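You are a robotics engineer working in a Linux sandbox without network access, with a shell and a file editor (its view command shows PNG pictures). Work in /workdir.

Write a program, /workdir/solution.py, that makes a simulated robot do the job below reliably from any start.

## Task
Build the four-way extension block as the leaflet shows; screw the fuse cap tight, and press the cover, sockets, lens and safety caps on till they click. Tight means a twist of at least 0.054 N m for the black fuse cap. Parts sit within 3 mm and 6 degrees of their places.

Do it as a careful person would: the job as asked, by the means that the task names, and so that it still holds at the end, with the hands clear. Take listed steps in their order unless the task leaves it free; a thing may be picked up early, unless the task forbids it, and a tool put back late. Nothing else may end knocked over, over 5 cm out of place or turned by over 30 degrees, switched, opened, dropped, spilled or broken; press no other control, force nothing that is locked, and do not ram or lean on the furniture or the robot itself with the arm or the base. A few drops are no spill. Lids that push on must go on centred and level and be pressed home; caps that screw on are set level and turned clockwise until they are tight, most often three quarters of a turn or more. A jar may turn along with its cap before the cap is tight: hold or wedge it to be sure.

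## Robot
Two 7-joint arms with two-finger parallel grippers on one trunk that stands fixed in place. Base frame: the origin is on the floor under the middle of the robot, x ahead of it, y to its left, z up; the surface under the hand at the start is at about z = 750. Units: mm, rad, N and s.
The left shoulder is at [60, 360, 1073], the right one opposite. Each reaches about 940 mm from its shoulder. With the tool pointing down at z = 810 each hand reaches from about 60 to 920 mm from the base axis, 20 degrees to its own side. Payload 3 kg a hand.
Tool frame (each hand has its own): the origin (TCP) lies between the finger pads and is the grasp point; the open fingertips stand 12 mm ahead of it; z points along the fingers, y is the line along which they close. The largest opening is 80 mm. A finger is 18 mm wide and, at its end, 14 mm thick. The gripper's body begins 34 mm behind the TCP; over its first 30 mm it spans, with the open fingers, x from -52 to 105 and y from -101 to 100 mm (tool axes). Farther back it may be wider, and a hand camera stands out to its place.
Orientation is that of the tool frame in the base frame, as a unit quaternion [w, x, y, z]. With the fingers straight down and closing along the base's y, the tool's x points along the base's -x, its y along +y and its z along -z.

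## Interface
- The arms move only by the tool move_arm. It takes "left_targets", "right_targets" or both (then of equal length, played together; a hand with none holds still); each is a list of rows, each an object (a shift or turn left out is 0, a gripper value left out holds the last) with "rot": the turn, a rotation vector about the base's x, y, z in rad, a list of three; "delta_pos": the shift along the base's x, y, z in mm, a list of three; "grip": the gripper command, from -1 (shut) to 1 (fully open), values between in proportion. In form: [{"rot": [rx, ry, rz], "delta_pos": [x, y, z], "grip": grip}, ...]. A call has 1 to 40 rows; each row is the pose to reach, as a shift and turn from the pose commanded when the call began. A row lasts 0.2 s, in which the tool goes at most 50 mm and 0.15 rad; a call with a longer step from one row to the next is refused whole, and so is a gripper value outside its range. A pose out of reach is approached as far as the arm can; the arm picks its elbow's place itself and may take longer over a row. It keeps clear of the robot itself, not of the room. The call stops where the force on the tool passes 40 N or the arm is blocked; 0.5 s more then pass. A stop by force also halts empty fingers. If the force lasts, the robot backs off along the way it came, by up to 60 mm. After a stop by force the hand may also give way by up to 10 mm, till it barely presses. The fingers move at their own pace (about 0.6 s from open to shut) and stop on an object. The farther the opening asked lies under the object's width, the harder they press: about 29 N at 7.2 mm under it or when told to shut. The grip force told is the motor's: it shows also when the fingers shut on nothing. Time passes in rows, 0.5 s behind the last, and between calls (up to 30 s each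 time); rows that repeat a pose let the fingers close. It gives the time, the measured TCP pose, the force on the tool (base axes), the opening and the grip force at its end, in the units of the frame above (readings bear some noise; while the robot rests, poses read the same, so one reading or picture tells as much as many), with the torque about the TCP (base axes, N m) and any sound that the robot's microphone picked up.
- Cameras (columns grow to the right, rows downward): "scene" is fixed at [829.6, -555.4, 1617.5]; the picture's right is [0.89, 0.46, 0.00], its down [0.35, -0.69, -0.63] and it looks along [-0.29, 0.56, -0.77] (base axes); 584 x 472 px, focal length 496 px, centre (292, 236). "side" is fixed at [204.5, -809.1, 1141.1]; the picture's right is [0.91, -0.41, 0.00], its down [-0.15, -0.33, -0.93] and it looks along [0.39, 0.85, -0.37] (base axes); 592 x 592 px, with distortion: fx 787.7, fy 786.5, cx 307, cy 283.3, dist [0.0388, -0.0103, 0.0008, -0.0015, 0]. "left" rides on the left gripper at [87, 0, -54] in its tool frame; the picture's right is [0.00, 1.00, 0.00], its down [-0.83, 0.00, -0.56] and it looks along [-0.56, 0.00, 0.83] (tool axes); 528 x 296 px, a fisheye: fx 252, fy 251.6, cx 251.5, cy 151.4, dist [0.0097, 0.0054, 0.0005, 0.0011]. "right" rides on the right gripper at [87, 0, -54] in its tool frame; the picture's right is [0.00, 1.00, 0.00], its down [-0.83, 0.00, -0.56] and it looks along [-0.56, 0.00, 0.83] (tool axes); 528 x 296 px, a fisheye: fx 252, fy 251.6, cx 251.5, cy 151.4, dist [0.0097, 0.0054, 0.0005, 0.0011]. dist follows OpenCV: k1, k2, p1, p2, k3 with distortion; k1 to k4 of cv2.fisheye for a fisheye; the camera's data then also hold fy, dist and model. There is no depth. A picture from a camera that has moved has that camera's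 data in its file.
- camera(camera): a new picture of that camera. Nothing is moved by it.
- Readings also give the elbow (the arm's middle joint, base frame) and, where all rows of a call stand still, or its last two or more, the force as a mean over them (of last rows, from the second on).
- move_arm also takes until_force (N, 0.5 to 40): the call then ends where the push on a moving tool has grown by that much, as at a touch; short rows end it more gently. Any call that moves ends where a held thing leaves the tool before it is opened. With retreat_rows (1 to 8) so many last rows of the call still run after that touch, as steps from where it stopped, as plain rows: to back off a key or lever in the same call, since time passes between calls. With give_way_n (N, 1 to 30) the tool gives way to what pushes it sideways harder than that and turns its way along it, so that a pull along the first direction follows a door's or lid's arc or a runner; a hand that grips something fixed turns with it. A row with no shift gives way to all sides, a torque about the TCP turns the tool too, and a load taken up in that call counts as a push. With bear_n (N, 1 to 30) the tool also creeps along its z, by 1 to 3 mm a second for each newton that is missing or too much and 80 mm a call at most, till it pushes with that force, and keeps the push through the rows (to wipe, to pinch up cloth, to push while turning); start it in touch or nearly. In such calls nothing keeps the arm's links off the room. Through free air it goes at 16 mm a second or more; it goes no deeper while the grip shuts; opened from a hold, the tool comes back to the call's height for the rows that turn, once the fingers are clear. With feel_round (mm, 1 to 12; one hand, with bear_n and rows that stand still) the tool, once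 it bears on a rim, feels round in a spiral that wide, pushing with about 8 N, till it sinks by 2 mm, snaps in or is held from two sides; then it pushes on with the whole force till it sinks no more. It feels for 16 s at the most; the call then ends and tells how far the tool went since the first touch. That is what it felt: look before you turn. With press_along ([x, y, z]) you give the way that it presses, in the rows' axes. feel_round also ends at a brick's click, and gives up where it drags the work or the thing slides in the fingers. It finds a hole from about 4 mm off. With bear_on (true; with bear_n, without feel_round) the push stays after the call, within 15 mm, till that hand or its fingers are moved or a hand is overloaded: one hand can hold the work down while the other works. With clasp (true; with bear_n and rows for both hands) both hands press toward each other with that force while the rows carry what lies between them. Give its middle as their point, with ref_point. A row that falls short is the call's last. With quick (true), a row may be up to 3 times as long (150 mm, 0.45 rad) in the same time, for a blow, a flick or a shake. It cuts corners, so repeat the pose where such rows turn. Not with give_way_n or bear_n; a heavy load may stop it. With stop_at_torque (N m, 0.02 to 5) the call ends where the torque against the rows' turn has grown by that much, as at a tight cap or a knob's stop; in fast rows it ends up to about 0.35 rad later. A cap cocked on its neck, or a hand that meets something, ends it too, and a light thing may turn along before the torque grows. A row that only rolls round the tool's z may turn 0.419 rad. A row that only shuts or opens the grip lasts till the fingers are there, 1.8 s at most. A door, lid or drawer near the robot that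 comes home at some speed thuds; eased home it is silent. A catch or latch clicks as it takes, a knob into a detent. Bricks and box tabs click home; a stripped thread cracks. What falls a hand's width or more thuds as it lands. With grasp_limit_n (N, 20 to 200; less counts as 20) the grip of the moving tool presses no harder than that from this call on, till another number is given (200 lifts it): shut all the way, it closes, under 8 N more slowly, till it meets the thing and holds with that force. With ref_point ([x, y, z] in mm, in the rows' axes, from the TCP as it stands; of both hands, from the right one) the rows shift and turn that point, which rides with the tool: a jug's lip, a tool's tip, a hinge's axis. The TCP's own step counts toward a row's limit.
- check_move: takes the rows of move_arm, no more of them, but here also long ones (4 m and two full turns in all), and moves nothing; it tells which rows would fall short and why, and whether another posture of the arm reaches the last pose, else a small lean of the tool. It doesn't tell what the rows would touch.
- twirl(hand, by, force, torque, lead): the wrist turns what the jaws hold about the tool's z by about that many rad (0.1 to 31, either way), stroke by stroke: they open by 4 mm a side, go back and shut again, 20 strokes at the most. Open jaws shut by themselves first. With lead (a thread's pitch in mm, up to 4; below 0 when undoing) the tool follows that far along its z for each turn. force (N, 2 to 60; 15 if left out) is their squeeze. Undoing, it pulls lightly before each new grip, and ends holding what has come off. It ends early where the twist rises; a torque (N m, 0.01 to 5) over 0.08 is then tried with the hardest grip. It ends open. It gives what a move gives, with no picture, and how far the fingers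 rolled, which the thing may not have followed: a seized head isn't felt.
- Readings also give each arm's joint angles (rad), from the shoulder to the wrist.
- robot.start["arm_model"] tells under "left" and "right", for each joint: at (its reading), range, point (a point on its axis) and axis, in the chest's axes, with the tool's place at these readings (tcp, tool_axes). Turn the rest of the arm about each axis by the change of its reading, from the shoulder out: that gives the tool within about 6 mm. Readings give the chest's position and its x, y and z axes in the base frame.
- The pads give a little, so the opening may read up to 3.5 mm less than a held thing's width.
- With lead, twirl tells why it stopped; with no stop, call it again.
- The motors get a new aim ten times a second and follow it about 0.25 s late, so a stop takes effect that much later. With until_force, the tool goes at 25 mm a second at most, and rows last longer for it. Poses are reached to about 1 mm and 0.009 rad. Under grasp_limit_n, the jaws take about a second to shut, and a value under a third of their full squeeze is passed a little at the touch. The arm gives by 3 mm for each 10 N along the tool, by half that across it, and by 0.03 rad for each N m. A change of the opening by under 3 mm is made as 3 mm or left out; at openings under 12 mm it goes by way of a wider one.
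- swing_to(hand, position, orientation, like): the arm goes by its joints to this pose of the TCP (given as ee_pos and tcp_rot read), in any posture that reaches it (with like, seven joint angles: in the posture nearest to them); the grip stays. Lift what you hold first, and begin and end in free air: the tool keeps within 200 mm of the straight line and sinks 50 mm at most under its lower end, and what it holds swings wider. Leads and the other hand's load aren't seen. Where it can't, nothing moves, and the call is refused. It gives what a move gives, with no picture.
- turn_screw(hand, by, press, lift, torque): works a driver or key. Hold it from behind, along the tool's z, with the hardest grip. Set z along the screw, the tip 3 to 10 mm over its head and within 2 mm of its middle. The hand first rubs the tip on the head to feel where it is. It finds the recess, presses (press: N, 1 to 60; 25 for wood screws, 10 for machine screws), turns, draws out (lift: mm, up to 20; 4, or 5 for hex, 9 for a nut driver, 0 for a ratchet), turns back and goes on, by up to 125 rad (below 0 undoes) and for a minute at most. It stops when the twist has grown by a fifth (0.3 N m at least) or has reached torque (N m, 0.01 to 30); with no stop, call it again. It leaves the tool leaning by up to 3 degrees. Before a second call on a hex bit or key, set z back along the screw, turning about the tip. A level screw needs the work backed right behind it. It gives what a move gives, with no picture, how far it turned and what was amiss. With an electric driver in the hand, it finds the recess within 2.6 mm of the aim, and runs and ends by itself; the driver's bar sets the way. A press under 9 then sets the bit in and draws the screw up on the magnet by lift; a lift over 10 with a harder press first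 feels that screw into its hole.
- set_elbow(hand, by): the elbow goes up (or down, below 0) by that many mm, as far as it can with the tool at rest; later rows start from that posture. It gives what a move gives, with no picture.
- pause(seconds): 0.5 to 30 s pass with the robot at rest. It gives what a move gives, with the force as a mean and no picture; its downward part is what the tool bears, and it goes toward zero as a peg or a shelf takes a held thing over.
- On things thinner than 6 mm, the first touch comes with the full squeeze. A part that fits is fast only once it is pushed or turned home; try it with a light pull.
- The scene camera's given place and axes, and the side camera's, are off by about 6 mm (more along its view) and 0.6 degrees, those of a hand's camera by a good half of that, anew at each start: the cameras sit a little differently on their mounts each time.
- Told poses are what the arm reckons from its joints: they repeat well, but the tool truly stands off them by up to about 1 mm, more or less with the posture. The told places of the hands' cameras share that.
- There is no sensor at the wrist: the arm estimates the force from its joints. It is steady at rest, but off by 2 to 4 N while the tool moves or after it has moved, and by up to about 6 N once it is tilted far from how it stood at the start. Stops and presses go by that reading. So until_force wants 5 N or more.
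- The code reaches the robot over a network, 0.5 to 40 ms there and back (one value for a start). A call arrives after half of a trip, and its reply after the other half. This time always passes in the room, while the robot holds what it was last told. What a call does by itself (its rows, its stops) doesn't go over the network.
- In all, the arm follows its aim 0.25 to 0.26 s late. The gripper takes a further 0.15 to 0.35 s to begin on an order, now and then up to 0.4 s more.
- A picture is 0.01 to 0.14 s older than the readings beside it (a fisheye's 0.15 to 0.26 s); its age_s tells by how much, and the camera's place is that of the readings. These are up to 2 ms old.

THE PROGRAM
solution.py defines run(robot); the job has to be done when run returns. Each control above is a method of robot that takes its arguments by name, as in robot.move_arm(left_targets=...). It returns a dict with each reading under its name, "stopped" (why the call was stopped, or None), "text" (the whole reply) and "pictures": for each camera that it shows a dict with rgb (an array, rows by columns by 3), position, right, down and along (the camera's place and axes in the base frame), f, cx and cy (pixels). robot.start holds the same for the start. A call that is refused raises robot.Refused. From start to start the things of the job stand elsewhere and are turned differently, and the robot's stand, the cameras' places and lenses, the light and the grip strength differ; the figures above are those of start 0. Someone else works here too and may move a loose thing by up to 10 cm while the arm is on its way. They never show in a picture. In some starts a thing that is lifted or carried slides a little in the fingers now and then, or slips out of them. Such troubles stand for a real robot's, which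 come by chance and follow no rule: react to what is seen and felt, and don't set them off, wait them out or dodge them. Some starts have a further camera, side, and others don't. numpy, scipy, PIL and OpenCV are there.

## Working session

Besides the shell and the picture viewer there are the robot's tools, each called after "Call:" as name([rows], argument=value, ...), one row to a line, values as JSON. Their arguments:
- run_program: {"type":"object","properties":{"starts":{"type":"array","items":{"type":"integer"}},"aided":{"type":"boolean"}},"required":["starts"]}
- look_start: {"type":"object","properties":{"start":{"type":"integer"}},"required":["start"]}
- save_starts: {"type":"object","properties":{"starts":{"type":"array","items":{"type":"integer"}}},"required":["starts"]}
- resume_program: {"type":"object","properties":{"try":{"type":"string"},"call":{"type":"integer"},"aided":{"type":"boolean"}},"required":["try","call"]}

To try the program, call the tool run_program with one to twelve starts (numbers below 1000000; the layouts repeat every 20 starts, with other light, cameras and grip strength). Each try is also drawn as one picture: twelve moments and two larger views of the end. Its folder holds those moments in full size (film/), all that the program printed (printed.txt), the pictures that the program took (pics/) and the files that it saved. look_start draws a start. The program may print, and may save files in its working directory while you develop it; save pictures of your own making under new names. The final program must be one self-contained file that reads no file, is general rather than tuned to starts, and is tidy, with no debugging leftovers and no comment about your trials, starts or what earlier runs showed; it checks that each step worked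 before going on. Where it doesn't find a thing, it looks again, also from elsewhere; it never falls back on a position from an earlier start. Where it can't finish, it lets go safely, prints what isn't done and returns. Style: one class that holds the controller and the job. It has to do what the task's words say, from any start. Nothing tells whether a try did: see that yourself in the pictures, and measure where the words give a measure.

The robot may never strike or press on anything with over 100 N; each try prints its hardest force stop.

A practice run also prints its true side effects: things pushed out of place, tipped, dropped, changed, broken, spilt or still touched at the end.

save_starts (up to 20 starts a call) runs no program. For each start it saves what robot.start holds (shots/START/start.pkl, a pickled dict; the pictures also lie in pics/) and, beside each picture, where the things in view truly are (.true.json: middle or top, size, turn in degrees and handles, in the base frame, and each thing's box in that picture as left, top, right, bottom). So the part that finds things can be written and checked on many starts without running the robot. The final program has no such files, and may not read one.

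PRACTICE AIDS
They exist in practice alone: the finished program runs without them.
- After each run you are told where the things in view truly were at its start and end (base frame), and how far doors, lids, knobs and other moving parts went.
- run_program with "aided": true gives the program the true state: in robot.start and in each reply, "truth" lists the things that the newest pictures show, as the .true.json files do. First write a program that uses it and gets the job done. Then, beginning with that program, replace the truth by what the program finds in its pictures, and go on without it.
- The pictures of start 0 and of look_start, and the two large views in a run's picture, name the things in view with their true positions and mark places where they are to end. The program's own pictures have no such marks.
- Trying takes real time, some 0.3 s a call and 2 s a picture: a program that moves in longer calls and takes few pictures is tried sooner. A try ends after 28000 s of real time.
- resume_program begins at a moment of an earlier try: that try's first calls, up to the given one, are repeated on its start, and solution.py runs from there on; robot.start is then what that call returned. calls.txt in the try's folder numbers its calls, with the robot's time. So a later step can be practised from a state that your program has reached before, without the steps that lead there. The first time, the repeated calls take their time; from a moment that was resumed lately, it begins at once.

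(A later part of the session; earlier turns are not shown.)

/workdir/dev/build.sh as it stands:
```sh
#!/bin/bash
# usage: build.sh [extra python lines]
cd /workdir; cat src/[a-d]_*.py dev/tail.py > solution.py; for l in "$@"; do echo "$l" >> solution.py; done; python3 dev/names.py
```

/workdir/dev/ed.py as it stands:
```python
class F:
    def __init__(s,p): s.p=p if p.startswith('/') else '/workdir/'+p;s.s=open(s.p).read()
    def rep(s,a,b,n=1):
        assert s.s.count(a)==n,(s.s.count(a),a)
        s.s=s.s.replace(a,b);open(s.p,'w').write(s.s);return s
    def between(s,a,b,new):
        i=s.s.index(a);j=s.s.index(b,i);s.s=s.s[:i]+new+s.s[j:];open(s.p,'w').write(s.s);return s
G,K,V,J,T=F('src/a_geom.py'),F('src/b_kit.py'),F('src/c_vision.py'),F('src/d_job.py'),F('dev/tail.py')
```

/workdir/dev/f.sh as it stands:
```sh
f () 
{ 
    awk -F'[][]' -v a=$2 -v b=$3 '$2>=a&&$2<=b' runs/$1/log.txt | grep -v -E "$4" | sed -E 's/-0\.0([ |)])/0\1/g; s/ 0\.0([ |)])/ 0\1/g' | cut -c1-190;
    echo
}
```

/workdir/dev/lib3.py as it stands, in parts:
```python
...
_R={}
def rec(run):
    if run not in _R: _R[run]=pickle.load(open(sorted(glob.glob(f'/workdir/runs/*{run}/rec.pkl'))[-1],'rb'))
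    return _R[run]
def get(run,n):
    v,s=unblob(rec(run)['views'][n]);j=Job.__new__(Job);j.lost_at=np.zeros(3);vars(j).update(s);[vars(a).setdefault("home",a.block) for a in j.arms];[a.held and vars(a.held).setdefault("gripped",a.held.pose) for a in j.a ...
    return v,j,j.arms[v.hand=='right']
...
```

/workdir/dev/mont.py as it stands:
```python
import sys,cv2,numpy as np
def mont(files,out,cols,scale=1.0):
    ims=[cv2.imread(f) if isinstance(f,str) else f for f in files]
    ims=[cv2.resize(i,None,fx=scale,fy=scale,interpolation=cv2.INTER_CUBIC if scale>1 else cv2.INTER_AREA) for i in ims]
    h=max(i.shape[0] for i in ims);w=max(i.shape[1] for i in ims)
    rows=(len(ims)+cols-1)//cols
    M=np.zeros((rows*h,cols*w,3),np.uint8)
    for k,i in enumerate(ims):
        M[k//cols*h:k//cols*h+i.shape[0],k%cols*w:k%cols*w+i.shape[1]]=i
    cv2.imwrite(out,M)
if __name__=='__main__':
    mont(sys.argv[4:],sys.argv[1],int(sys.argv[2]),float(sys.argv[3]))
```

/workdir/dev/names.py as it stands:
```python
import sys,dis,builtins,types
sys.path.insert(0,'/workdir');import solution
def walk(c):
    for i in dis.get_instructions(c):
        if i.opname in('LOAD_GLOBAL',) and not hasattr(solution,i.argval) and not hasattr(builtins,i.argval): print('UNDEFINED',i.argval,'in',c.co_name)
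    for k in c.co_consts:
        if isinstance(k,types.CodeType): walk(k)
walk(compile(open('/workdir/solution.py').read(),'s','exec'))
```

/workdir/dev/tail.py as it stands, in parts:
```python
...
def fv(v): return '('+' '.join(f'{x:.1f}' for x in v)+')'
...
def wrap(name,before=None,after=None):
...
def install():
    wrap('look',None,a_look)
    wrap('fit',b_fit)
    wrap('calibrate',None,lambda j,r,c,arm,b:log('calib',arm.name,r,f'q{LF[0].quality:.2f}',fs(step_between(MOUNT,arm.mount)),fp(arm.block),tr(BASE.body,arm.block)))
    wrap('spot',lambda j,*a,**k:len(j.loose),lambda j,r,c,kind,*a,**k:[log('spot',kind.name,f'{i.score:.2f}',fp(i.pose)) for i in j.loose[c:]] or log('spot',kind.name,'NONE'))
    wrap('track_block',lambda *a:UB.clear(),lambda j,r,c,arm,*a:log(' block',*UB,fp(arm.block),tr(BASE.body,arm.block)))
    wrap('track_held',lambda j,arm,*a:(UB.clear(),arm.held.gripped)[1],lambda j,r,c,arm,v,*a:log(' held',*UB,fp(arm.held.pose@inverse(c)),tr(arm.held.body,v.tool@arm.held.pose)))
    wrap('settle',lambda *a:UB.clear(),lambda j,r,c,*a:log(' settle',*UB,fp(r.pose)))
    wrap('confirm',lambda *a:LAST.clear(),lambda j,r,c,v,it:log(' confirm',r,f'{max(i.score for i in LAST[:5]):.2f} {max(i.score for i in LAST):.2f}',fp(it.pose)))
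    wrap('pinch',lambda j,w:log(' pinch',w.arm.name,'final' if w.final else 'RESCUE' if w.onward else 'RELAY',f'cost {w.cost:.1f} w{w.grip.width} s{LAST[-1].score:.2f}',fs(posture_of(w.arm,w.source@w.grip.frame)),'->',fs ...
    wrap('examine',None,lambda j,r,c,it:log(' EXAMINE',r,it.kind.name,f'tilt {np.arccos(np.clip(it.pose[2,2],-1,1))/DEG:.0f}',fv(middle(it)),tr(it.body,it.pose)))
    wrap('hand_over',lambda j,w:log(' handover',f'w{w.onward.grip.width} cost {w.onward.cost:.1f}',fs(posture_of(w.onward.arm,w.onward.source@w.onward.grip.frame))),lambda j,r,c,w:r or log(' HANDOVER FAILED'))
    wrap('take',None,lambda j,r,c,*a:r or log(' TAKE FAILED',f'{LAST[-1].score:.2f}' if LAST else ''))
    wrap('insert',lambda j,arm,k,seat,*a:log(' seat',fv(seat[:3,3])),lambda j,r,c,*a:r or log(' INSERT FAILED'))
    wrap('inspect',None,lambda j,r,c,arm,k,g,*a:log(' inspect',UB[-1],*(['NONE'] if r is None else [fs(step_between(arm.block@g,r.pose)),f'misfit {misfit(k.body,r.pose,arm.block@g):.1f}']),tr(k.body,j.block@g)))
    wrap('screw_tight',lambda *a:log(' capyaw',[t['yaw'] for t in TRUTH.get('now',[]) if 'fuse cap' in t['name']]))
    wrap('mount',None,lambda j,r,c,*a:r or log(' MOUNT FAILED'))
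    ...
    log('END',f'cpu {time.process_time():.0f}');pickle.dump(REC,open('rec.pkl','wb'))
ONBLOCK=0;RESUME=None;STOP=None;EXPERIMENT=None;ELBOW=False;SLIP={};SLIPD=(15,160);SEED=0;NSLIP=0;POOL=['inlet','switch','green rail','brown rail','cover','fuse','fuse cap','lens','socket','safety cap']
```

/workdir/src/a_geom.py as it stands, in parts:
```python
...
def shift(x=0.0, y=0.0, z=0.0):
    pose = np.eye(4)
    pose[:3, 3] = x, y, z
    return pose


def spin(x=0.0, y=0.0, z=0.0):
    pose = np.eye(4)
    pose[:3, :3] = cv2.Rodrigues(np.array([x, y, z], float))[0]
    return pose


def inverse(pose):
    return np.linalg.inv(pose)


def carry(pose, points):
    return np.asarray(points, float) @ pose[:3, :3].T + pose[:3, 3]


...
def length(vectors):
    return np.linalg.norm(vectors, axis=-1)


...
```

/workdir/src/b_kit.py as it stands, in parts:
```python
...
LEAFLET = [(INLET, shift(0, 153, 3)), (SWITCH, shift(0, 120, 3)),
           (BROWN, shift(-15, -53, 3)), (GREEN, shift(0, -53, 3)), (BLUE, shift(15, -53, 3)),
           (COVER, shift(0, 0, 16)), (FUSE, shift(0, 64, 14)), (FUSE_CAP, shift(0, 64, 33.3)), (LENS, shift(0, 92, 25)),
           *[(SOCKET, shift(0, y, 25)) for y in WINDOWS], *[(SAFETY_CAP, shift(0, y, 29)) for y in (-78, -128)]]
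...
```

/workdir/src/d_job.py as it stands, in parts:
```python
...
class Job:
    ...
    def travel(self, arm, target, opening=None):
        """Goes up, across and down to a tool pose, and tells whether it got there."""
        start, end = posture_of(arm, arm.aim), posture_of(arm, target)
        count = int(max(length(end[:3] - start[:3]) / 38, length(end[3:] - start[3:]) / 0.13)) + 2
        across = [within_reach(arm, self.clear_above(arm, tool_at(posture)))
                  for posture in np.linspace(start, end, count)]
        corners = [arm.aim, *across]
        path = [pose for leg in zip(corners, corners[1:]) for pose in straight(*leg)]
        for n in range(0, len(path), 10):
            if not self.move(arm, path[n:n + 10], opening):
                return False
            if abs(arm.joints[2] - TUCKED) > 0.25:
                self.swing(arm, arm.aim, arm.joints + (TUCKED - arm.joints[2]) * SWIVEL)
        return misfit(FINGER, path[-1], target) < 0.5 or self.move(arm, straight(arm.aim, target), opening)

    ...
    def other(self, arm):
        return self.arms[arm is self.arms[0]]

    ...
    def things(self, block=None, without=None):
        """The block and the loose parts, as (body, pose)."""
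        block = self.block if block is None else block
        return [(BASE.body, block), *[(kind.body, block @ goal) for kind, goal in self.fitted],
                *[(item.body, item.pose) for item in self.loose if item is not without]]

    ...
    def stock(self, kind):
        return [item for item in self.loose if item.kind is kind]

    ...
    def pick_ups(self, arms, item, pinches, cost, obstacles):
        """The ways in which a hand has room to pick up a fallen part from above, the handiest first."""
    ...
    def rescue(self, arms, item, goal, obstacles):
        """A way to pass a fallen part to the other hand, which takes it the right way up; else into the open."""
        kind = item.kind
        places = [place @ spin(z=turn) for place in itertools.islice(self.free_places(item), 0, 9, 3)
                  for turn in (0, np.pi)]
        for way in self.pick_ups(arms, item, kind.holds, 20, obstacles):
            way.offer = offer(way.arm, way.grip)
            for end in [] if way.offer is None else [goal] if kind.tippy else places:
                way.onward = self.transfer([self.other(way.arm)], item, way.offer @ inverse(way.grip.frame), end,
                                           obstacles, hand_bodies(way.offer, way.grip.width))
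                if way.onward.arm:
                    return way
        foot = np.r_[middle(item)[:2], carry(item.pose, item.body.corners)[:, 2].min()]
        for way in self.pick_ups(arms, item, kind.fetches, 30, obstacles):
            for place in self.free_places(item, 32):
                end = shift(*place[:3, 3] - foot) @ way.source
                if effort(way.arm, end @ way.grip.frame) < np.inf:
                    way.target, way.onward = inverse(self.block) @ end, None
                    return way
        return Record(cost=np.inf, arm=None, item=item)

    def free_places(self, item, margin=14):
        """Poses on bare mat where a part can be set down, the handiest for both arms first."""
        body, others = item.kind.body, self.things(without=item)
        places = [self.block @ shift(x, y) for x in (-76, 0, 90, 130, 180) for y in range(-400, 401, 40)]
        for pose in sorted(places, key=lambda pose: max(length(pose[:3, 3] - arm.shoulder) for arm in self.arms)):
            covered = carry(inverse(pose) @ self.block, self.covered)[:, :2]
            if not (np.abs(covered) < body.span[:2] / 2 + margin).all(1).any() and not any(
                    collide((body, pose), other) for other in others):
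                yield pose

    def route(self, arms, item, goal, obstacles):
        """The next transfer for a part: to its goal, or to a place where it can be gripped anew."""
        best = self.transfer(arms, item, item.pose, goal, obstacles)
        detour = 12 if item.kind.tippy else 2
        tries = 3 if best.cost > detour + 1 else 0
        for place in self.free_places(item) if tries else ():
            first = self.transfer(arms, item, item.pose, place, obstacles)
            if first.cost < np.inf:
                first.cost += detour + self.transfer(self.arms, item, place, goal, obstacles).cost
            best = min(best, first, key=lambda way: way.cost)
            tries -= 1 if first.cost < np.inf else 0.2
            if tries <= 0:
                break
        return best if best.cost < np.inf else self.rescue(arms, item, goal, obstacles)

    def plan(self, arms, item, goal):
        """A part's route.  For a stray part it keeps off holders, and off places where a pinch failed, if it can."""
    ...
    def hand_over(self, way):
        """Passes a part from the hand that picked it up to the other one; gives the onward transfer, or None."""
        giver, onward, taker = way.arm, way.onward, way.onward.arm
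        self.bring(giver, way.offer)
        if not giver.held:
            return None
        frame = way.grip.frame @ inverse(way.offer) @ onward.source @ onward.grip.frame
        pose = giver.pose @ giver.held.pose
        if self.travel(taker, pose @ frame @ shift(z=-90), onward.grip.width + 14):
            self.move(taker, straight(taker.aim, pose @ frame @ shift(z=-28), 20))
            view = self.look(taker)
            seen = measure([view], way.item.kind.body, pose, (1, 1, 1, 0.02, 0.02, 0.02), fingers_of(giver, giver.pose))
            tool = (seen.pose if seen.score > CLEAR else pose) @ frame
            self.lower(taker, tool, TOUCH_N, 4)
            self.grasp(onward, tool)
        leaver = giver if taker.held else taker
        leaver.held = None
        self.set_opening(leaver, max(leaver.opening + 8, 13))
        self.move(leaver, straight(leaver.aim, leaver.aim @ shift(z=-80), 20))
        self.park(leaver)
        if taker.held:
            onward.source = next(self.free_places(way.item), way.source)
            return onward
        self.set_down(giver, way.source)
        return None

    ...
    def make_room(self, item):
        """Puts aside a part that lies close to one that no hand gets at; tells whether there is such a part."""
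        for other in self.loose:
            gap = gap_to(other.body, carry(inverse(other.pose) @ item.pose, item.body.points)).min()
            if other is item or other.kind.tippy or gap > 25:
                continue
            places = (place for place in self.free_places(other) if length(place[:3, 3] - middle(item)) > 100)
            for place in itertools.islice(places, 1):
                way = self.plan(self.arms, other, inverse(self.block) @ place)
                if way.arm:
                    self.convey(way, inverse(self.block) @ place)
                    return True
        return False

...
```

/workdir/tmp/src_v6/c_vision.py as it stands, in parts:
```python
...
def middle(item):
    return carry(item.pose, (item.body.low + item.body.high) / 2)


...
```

```bash
cd /workdir/dev && cat tplan.py fp.py | cut -c1-260; export OMP_NUM_THREADS=1; cat > fp2.py <<'E'
from lib3 import *
import lib3
out=[]
for f in sorted(glob.glob('/workdir/runs/026_*/rec.pkl')+glob.glob('/workdir/runs/033_*/rec.pkl')):
    run=f.split('/')[-2];R=rec(run)
    for l in open(f.replace('rec.pkl','log.txt')):
        if ' pinch ' in l and 'RELAY' in l:
            n=int(l[1:l.index(']')]);v,j,arm=get(run,n)
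            it=min(j.stock(LEAFLET[len(j.fitted)][0]),key=lambda i:length(middle(i)[:2]-v.tool[:2,3]))
            w=j.plan([arm],it,LEAFLET[len(j.fitted)][1])
            print(run,n,it.kind.name,len(list(j.free_places(it))),round(w.cost,1),w.arm and fv(w.target[:2,3]))
    lib3._R.clear()
E
time python3 fp2.py > ../tmp/fp_old.txt
cat > e_.py <<'E'
from ed import *
J.between('''        body, others = item.kind.body, self.things(without=item)
        places''','''    def route(''','''        taken = np.vstack([self.covered, *[carry(inverse(self.block) @ pose, body.points)
                                           for body, pose in self.things(without=item)]])[:, :2]
        places = [self.block @ shift(x, y) for x in (-76, 0, 90, 130, 180) for y in range(-400, 401, 40)
                  if not (np.abs(taken - (x, y)) < item.kind.body.span[:2] / 2 + margin).all(1).any()]
        return sorted(places, key=lambda pose: max(length(pose[:3, 3] - arm.shoulder) for arm in self.arms))

''')
J.rep('''        places = [place @ spin(z=turn) for place in itertools.islice(self.free_places(item), 0, 9, 3)
                  for turn in (0, np.pi)]''','''        places = [place @ spin(z=turn) for place in self.free_places(item)[:9:3] for turn in (0, np.pi)]''')
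J.rep('''next(self.free_places(way.item), way.source)''','''[*self.free_places(way.item), way.source][0]''')
J.between('''            if other is item or other.kind.tippy or gap > 25:''','''        return False

    def convey''','''            goals = [inverse(self.block) @ place for place in self.free_places(other)
                     if length(place[:3, 3] - middle(item)) > 100]
            if goals and gap < 25 and other is not item and not other.kind.tippy:
                way = self.plan(self.arms, other, goals[0])
                if way.arm:
                    self.convey(way, goals[0])
                    return True
''')
J.rep('''        for way in self.pick_ups(arms, item, kind.fetches, 30, obstacles):
            for place in self.free_places(item, 32):
''','''        places = self.free_places(item, 32)
        for way in self.pick_ups(arms, item, kind.fetches, 30, obstacles):
            for place in places:
''')
E
python3 e_.py; python3 fp2.py > ../tmp/fp_new.txt; paste ../tmp/fp_old.txt <(cut -d' ' -f3- ../tmp/fp_new.txt)
```

```text
from lib3 import *
HOME={FUSE_CAP.name:[(120,-220,0)],INLET.name:[(115,340,0)],BLUE.name:[(45,305,6)],BROWN.name:[(-55,305,6)],GREEN.name:[(-5,305,6)],FUSE.name:[(115,220,0)],SOCKET.name:[(-45,-230,0),(-45,-305,0),(37,-230,0),(37,-305,0)],LENS.name:[(120,-275,6)],SWITCH.name:[(1
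def layout(s):
    th={}
    for f in glob.glob(f'../shots/{s}/pics/*.true.json'):
        for t in json.load(open(f))['things']: th[(t['name'],tuple(t.get('centre',[0])))]=t
    j=Job(Record(start=pickle.load(open(f'../shots/{s}/start.pkl','rb'))))
    c=[t for t in th.values() if 'block cover' in t['name']][0]['centre'];j.block=shift(c[0]-110,c[1],762)
    for k in ALLK[1:]:
        L=[t for t in th.values() if KEYS[k.name] in t['name'] and 'yaw' in t]
        P=[shift(*t['centre'][:2],t['foot_top_z'][0]+t['tilt']*.5)@spin(y=-t['tilt']*DEG)@spin(z=(t['yaw']+90)*DEG) for t in L]
        for h in HOME[k.name]:
            if len(P)<len(HOME[k.name]) and all(length(p[:2,3]-carry(j.block,h)[:2])>9 for p in P): P.append(j.block@shift(*h))
        j.loose+=[Record(kind=k,body=k.body,pose=p) for p in P]
    cv=j.covered;hold=[(115,220),(120,-275),(-45,-380),(37,-380)]+[(x,y) for x in (45,-5,-55) for y in (220,390)]
    j.covered=cv[(np.abs(cv[:,:2])<(42,178)).all(1)|np.any([length(cv[:,:2]-h)<15 for h in hold],0)]
    return j
if __name__=='__main__':
  for s in map(int,sys.argv[1:]) if sys.argv[1:] else range(20):
    j=layout(s);out=[];t0=time.time()
    for kind,goal in LEAFLET:
        for _ in range(3):
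            w=min([j.plan(j.arms,i,goal) for i in j.stock(kind)],key=lambda w:w.cost+w.item.pose[2,3]/10)
            if w.arm is None: out.append(kind.name+' NOPLAN');break
            tl=np.arccos(-w.grip.frame[2,2])/DEG
            if w.cost>1.25: out.append(f"{kind.name} {w.arm.name[0]} c{w.cost:.1f} w{w.grip.width} t{tl:.0f}"+('' if w.final else ' RELAY'+fv(w.target[:2,3])))
            if w.final: break
            w.item.pose=j.block@w.target
        j.forget(w.item);j.fitted.append((kind,goal))
    print(s,fv(j.block[:2,3]),f'{time.time()-t0:.0f}s','; '.join(out),flush=True)
from lib3 import *
from tplan import layout
import lib3
rng=np.random.default_rng(int(sys.argv[1]))
for n,(kind,goal) in enumerate(LEAFLET):
    if n in(4,10,11,12,14) or sys.argv[2:] and kind.name.replace(' ','_') not in sys.argv[2:]: continue
    o=[]
    for way in kind.falls:
        j=layout(int(rng.integers(20)))
        for k,g in LEAFLET[:n+1]: j.forget(j.stock(k)[0])
        j.fitted=LEAFLET[:n]
        while True:
            pose=j.block@shift(rng.uniform(-90,130),rng.uniform(200,380)*(1 if n<7 else -1))@spin(z=rng.uniform(0,6.3))@way.rest
            if not any(collide((kind.body,raised(pose,.1)),t) for t in j.things()): break
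        it=Record(kind=kind,body=kind.body,pose=pose);j.loose.append(it);t0=time.process_time()
        w=j.plan(j.arms,it,goal);tl=lambda p:round(np.arccos(np.clip(-p[2,2],-1,1))/DEG)
        o.append(f"{180-tl(way.rest)}:"+('NONE'+fv(pose[:2,3])+fv(j.block[:2,3]) if not w.arm else f"{w.arm.name[0]} w{w.grip.width} c{w.cost:.1f} t{tl(w.source@w.grip.frame)}"+(f" > w{w.onward.grip.width} c{w.onward.cost:.1f}" if w.onward else ' direct' if w.
    print(kind.name,' | '.join(o),flush=True)
026_start121 503 socket 69 3.9 (-76.0 -280.0)	socket 69 3.9 (-76.0 -280.0)
026_start123 299 fuse cap 72 3.7 (-76.0 40.0)	fuse cap 72 3.7 (-76.0 40.0)
026_start128 299 fuse cap 70 5.0 (-76.0 -160.0)	fuse cap 69 5.0 (-76.0 -160.0)
026_start128 362 lens 73 14.4 (-76.0 -160.0)	lens 73 14.4 (-76.0 -160.0)
026_start128 532 socket 65 3.4 (-76.0 -240.0)	socket 63 3.4 (-76.0 -240.0)
026_start128 568 socket 69 3.7 (-76.0 -240.0)	socket 67 3.7 (-76.0 -240.0)
026_start131 450 socket 69 4.7 (-76.0 -240.0)	socket 63 4.7 (0.0 -240.0)
026_start131 501 socket 69 4.6 (-76.0 -240.0)	socket 65 4.6 (-76.0 -240.0)
033_start141 442 socket 67 4.0 (-76.0 -280.0)	socket 67 4.0 (-76.0 -280.0)
033_start143 776 fuse cap 76 3.8 (-76.0 -0.0)	fuse cap 73 3.8 (-76.0 -0.0)
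033_start145 449 socket 63 4.3 (-76.0 -200.0)	socket 63 4.3 (-76.0 -200.0)
033_start148 293 fuse cap 69 5.0 (-76.0 -160.0)	fuse cap 68 5.0 (-76.0 -160.0)
033_start148 390 lens 75 14.4 (-76.0 -160.0)	lens 74 14.4 (-76.0 -160.0)
033_start154 295 fuse cap 73 3.5 (-76.0 -160.0)	fuse cap 73 3.5 (-76.0 -160.0)
033_start156 295 fuse cap 71 3.1 (-76.0 -160.0)	fuse cap 70 3.1 (-76.0 -160.0)
real	1m6.593s
user	1m3.782s
sys	0m1.434s
```

```bash
cd /workdir/dev && cat > e_.py <<'E'
from ed import *
T.rep('''    wrap('look',None,a_look)''','''    def limit(*a):
        if CALLS[0]>LIMIT: raise RuntimeError('DEV LIMIT')
    wrap('choose',limit)
    wrap('look',None,a_look)''').rep('ONBLOCK=0;','LIMIT=2000;ONBLOCK=0;')
E
python3 e_.py; cd ..; dev/build.sh "RESUME=('/workdir/runs/033_start148/rec.pkl', 406);STOP=9;LIMIT=620"
```

```text
(no output)
```

Call:
resume_program(try="033_start148", call=406, aided=true)

```text
start 148: the program ran to its end; ended at 948 s after 140 calls; force stops 0; side effects: none; picture: runs/036_start148/film.png
truly, at the start (base frame, mm): black mains inlet middle [836.0, 585.0, 773.0], turned -138.0 degrees; brown contact rail middle [675.0, 455.0, 778.0], turned -90.0 degrees; green contact rail middle [725.0, 455.0, 778.0], turned -90.0 degrees; blue contact rail middle [775.0, 455.0, 778.0], turned -90.0 degrees; red push switch middle [845.0, 425.0, 779.0], turned -90.0 degrees; cartridge fuse middle [845.0, 370.0, 778.0], turned -90.0 degrees; white extension block cover middle [840.0, 150.0, 769.0], turned -90.0 degrees; black fuse cap middle [850.0, -70.0, 770.0], turned -90.0 degrees; orange pilot lens middle [850.0, -125.0, 777.0], turned -90.0 degrees; grey socket insert middle [596.0, -8.0, 759.0], turned -101.0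 degrees; grey socket insert middle [685.0, -155.0, 769.0], turned -90.0 degrees; grey socket insert middle [767.0, -80.0, 769.0], turned -90.0 degrees; grey socket insert middle [767.0, -155.0, 769.0], turned -90.0 degrees; yellow safety cap middle [584.0, -230.0, 762.0], turned -152.0 degrees; yellow safety cap middle [767.0, -230.0, 776.0], turned -90.0 degrees; grey trousers middle [594.0, -793.0, 764.0], its own corners (two of the hem, then the upper outer ends) [[372.0, -1060.0, 752.0], [568.0, -1222.0, 756.0], [804.0, -852.0, 756.0], [932.0, -576.0, 756.0]], the middle of its top edge [884.0, -745.0, 752.0], 54% lying open
truly, at the end (base frame, mm): brown contact rail middle [715.0, 96.0, 775.0], turned -90.0 degrees; green contact rail middle [730.0, 96.0, 775.0], turned -90.0 degrees; blue contact rail middle [745.0, 97.0, 775.0], turned -90.0 degrees; red push switch middle [729.0, 270.0, 782.0], turned 90.0 degrees; white extension block cover middle [730.0, 149.0, 786.0], turned -90.0 degrees; black fuse cap middle [730.0, 213.0, 804.0], turned 140.0 degrees; orange pilot lens middle [730.0, 241.0, 796.0], turned -79.0 degrees; grey socket insert middle [596.0, -8.0, 759.0], turned -101.0 degrees; grey socket insert middle [685.0, -155.0, 769.0], turned -90.0 degrees; grey socket insert middle [767.0, -80.0, 769.0], turned -90.0 degrees; grey socket insert middle [767.0, -155.0, 769.0], turned -90.0 degrees; yellow safety cap middle [584.0, -230.0, 762.0], turned -152.0 degrees; yellow safety cap middle [767.0, -230.0, 776.0], turned -90.0 degrees
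truly, parts that move: top left built-in cupboard drawer slides from 0 (shut) to 353 (open) mm: 0 at the start, 0 to 0 on the way, 0 at the end
Stopped: DEV STOP. Not fitted: socket, socket, socket, socket, safety cap, safety cap.
```

```bash
cd /workdir; source dev/f.sh; f 036_start148 400 1200 "~|spot|settle|release" | head -40; dev/build.sh "RESUME=('/workdir/runs/033_start143/rec.pkl', 165);STOP=3;LIMIT=380"
```

```text
[406] ===== lens 8 cpu 2
[454]  EXAMINE True lens tilt 90 (703.6 -211.3 768.8) T-err(-0.4 0.7 -0.2) yaw 2 Ttilt 90
[458]  confirm True 0.24 0.29 (695.4 -203.2 768.8|82.4 42.9 42.9)
[461]  pinch right RELAY cost 31.0 w13 s0.23 (705.8 -202.7 775.1|0 0 75.9) -> (655.6 -81.4 775.2|0 0 75.9) T-err(-0.4 0.4 -0.3) yaw 1 Ttilt 90
[465]    pinch/lower r t809 (705.3 -202.2 775.1) F (-0.4 0.7 0.2) op 22.1 E-260  
[466]    grasp/set_opening r t810 (705.3 -202.2 775.1) F (-0.3 0.7 0.2) op 11.9 E-260  
[471]  held 0.35<<0.46 0.46>0.47 (0.3 -0.1 -1.4|0.0 0 0) T-err(-0.5 -0.2 0.3) yaw 1 Ttilt 90
[471]  block 0.05>0.01 (729.3 149.9 762.2|0 0 0.1) T-err(-0.7 -0.1 0.6) yaw 0 Ttilt 0
[472]    set_down/lower r t819 (656.0 -80.8 774.3) F (-0.8 2.0 -0.8) op 11.9 E-216 touch 
[499]  EXAMINE True lens tilt 90 (653.5 -89.9 768.8) T-err(-0.5 0.1 0.8) yaw 2 Ttilt 90
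[503]  confirm True 0.45 0.46 (651.1 -98.9 768.8|16.5 118.8 118.8)
[506]  pinch right RESCUE cost 21.0 w6 s0.49 (650.4 -103.1 774.9|0 0 75.8) -> (480.0 -66.4 975.3|90.0 0 90.0) T-err(-0.3 0 0.5) yaw -1 Ttilt 90
[509]    pinch/lower r t895 (650.5 -103.2 774.5) F (-1.0 2.4 -0.7) op 15.2 E-222  
[510]    grasp/set_opening r t896 (650.5 -103.1 774.6) F (-1.0 2.4 -0.7) op 5.9 E-222  
[511]  handover w13 cost 0.6 (480.0 -60.0 1001.0|0.0 0 -75.0)
[519]    convey/hand_over l t911 (479.9 -60.5 1030.4) F (-2.0 -1.2 1.4) op 27.4 E256  
[522]    hand_over/lower l t914 (479.7 -61.7 1002.1) F (0.9 0.9 0.6) op 27.4 E248  
[523]    grasp/set_opening l t915 (480.2 -61.5 1002.3) F (1.1 0.1 0.1) op 11.2 E248  
[524]    hand_over/set_opening r t917 (480.2 -66.1 975.5) F (-1.1 4.2 0.5) op 13.5 E-302  
[525]    convey/hand_over r t918 (479.9 -146.2 975.2) F (-0.7 4.0 1.0) op 13.5 E-328  
[532]  held 0.24>0.28 0.24>0.26 (0.3 -0.5 0|0.0 0 0) T-err(-1.2 0.2 1.5) yaw 5 Ttilt 8
[532]  block 0.72>0.79 (728.1 149.7 762.9|0.0 0 -0.6) T-err(-1.9 -0.3 1.3) yaw -1 Ttilt 0
[536]  held 0.18>0.23 0.18>0.20 (0.2 -0.2 0|0.0 0 0) T-err(-0.2 1.3 0.9) yaw 5 Ttilt 8
[536]  block 0.67>0.68 (727.9 149.8 763.2|0.0 0 -0.5) T-err(-2.1 -0.2 1.6) yaw -1 Ttilt 0
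[536]  seat (729.2 241.5 809.1)
[537]    mount/insert l t933 (729.0 242.2 818.0) F (0.6 0.2 0.1) T [0.03, 0.16, -0.17] op 11.2 E261  
[538]    insert/lower l t935 (729.9 241.9 810.6) F (-1.3 -0.1 1.7) T [0.0, 0.01, 0.07] op 11.2 E261 touch 
[539]    press/lower l t940 (730.1 241.6 808.0) F (-1.6 0.8 3.6) T [-0.15, 0.1, 0.08] op 11.2 E262 touch ['heard: snap']
[544]  block 0.77>0.82 (727.6 149.4 762.8|0.0 0 -0.5) T-err(-2.4 0.4 1.2) yaw -0 Ttilt 0
[544]  inspect 0.31>0.35 (0.7 0.2 0|0.0 0 0) misfit 0.7 T-err(-0.6 0.8 0.3) yaw 4 Ttilt 0
[546] END cpu 91
```

Call:
resume_program(try="033_start143", call=165, aided=true)

```text
start 143: the program ran to its end; ended at 491 s after 123 calls; force stops 0; side effects: none; picture: runs/037_start143/film.png
truly, at the start (base frame, mm): black mains inlet middle [853.0, 429.0, 773.0], turned 9.0 degrees; brown contact rail middle [675.0, 305.0, 778.0], turned -90.0 degrees; green contact rail middle [725.0, 305.0, 778.0], turned -90.0 degrees; blue contact rail middle [775.0, 305.0, 778.0], turned -90.0 degrees; red push switch middle [782.0, 431.0, 779.0], turned -20.0 degrees; cartridge fuse middle [845.0, 220.0, 778.0], turned -90.0 degrees; white extension block cover middle [840.0, 0.0, 769.0], turned -90.0 degrees; black fuse cap middle [850.0, -220.0, 770.0], turned -90.0 degrees; orange pilot lens middle [850.0, -275.0, 777.0], turned -90.0 degrees; grey socket insert middle [583.0, -298.0, 757.0], turned -117.0 degrees; grey socket insert middle [685.0, -305.0, 769.0], turned -90.0 degrees; grey socket insert middle [767.0, -230.0, 769.0], turned -90.0 degrees; grey socket insert middle [767.0, -305.0, 769.0], turned -90.0 degrees; yellow safety cap middle [588.0, -176.0, 762.0], turned 18.0 degrees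; yellow safety cap middle [767.0, -380.0, 776.0], turned -90.0 degrees; white extension block base middle [730.0, 0.0, 778.0], turned -90.0 degrees
truly, at the end (base frame, mm): black mains inlet middle [729.0, 153.0, 776.0], turned -90.0 degrees; brown contact rail middle [714.0, -52.0, 775.0], turned -90.0 degrees; green contact rail middle [725.0, 305.0, 778.0], turned -90.0 degrees; blue contact rail middle [775.0, 305.0, 778.0], turned -90.0 degrees; red push switch middle [729.0, 120.0, 782.0], turned -90.0 degrees; cartridge fuse middle [845.0, 220.0, 778.0], turned -90.0 degrees; white extension block cover middle [840.0, 0.0, 769.0], turned -90.0 degrees; black fuse cap middle [850.0, -220.0, 770.0], turned -90.0 degrees; orange pilot lens middle [850.0, -275.0, 777.0], turned -90.0 degrees; grey socket insert middle [583.0, -298.0, 757.0], turned -117.0 degrees; grey socket insert middle [685.0, -305.0, 769.0], turned -90.0 degrees; grey socket insert middle [767.0, -230.0, 769.0], turned -90.0 degrees; grey socket insert middle [767.0, -305.0, 769.0], turned -90.0 degrees; yellow safety cap middle [588.0, -176.0, 762.0], turned 18.0 degrees; yellow safety cap middle [767.0, -380.0, 776.0], turned -90.0 degrees
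truly, parts that move: top left built-in cupboard drawer slides from 0 (shut) to 353 (open) mm: 0 at the start, 0 to 0 on the way, 0 at the end
Stopped: DEV STOP. Not fitted: green rail, blue rail, cover, fuse, fuse cap, lens, socket, socket, socket, socket, safety cap, safety cap.
```

```bash
cd /workdir; source dev/f.sh; f 037_start143 100 1200 "~|spot|release" | head -40
```

```text
[165] ===== brown rail 2 cpu 3
[215]  EXAMINE True brown rail tilt 81 (699.4 220.0 771.0) T-err(0.4 0 2.0) yaw -14 Ttilt 90
[219]  confirm True 0.49 0.49 (689.2 219.4 769.5|-4.5 80.9 1.5)
[222]  settle 0.36<<0.61 (688.9 219.6 771.4|-4.3 72.0 1.3)
[222]  settle 0.31<<0.50 (689.3 219.2 769.4|-4.2 79.9 1.2)
[222]  pinch left RESCUE cost 23.0 w3 s0.65 (691.0 179.4 783.7|-31.7 -11.0 90.9) -> (438.7 -69.3 981.5|-90.0 0 0) T-err(-0.2 -0.2 2.1) yaw -12 Ttilt 90
[225]    pinch/lower l t393 (690.8 179.7 783.3) F (1.7 -1.4 0.8) op 11.9 E269  
[226]    grasp/set_opening l t394 (690.9 179.7 783.7) F (2.2 -0.4 0.5) op 2.9 E270  
[227]  handover w16 cost 2.7 (523.3 -35.0 1007.6|24.2 14.0 -60.0)
[235]    convey/hand_over r t410 (530.0 -46.7 1031.1) F (1.5 -0.7 -1.0) op 29.9 E-296  
[238]    hand_over/lower r t413 (524.0 -36.2 1006.3) F (1.0 -0.9 -1.0) op 29.9 E-287  
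[239]    grasp/set_opening r t414 (524.1 -36.2 1006.3) F (1.5 -0.9 -0.9) op 15.2 E-287  
[240]    hand_over/set_opening l t415 (439.0 -69.3 981.8) F (6.4 -2.1 0.6) op 13.0 E262  
[241]    convey/hand_over l t417 (439.0 10.7 981.6) F (5.7 -2.3 -1.5) op 13.0 E296  
[250]  held 0.38>0.39 0.38>0.39 (-0.6 -0.3 -0.1|-0.1 0 0.1) T-err(-0.4 0.4 -0.8) yaw -0 Ttilt 1
[250]  block 0.82>0.82 (729.9 -0.7 762.3|0.0 0 0.1) T-err(-0.1 0.3 0.7) yaw 0 Ttilt 0
[251]    set_down/lower r t437 (654.1 -50.5 788.9) F (-0.8 0.3 1.8) op 15.2 E-194 touch 
[258]  confirm True 0.52 0.52 (654.4 -1.7 762.4|0.0 0 -179.7)
[261]  settle 0.55>0.55 (654.3 -2.2 762.4|0.0 0 -179.7)
[261]  pinch right final cost 0.9 w16 s0.60 (654.5 -52.2 786.9|0.0 0 0.3) -> (715.0 -3.0 789.9|0.0 0 180.0) T-err(0.3 -0.2 0.1) yaw 0 Ttilt 0
[264]    pinch/lower r t457 (654.4 -52.2 786.5) F (2.0 0.4 0.2) op 24.9 E-166  
[265]    grasp/set_opening r t458 (654.4 -52.3 786.2) F (1.9 0.5 0) op 15.2 E-166  
[274]  held 0.62>0.62 0.62>0.62 (-0.1 -0.1 -0.1|0 0 0) T-err(0.1 -0.3 0.2) yaw 0 Ttilt 0
[274]  block 0.65>0.65 (729.9 -0.6 762.2|0.0 0 0.2) T-err(-0.1 0.4 0.6) yaw 0 Ttilt 0
[278]  held 0.55>0.55 0.55>0.55 (0.0 -0.1 -0.1|-0.1 0 0) T-err(-0.2 -0.3 0.7) yaw 0 Ttilt 0
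[278]  block 0.60>0.60 (729.5 -0.6 762.3|0.0 0 0.2) T-err(-0.5 0.4 0.7) yaw 0 Ttilt 0
[278]  seat (714.5 -3.7 789.0)
[279]    mount/insert r t476 (714.9 -3.0 801.3) F (0.2 0.4 -1.0) T [0.05, 0.22, 0.2] op 15.2 E-203  
[280]    insert/lower r t479 (715.3 -3.4 789.0) F (1.0 0.5 -0.1) T [0.14, 0.41, 0.04] op 15.2 E-202 touch 
[281]    bed_in/rub r t480 (715.0 -2.7 789.0) F (0.2 0.4 4.1) T [0.08, 0.39, -0.01] op 15.2 E-202  
[286]  block 0.69>0.69 (729.2 0 762.3|0.0 0 0.2) T-err(-0.8 0 0.6) yaw 0 Ttilt 0
[286]  inspect 0.60>0.61 (0.0 0.4 0.2|0 0 -0.1) misfit 0.5 T-err(1.0 -1.0 0) yaw 0 Ttilt 0
[288] END cpu 109
```

```bash
cd /workdir; cp -r src tmp/src_v7; dev/build.sh "LIMIT=1500"
```

```text
(no output)
```

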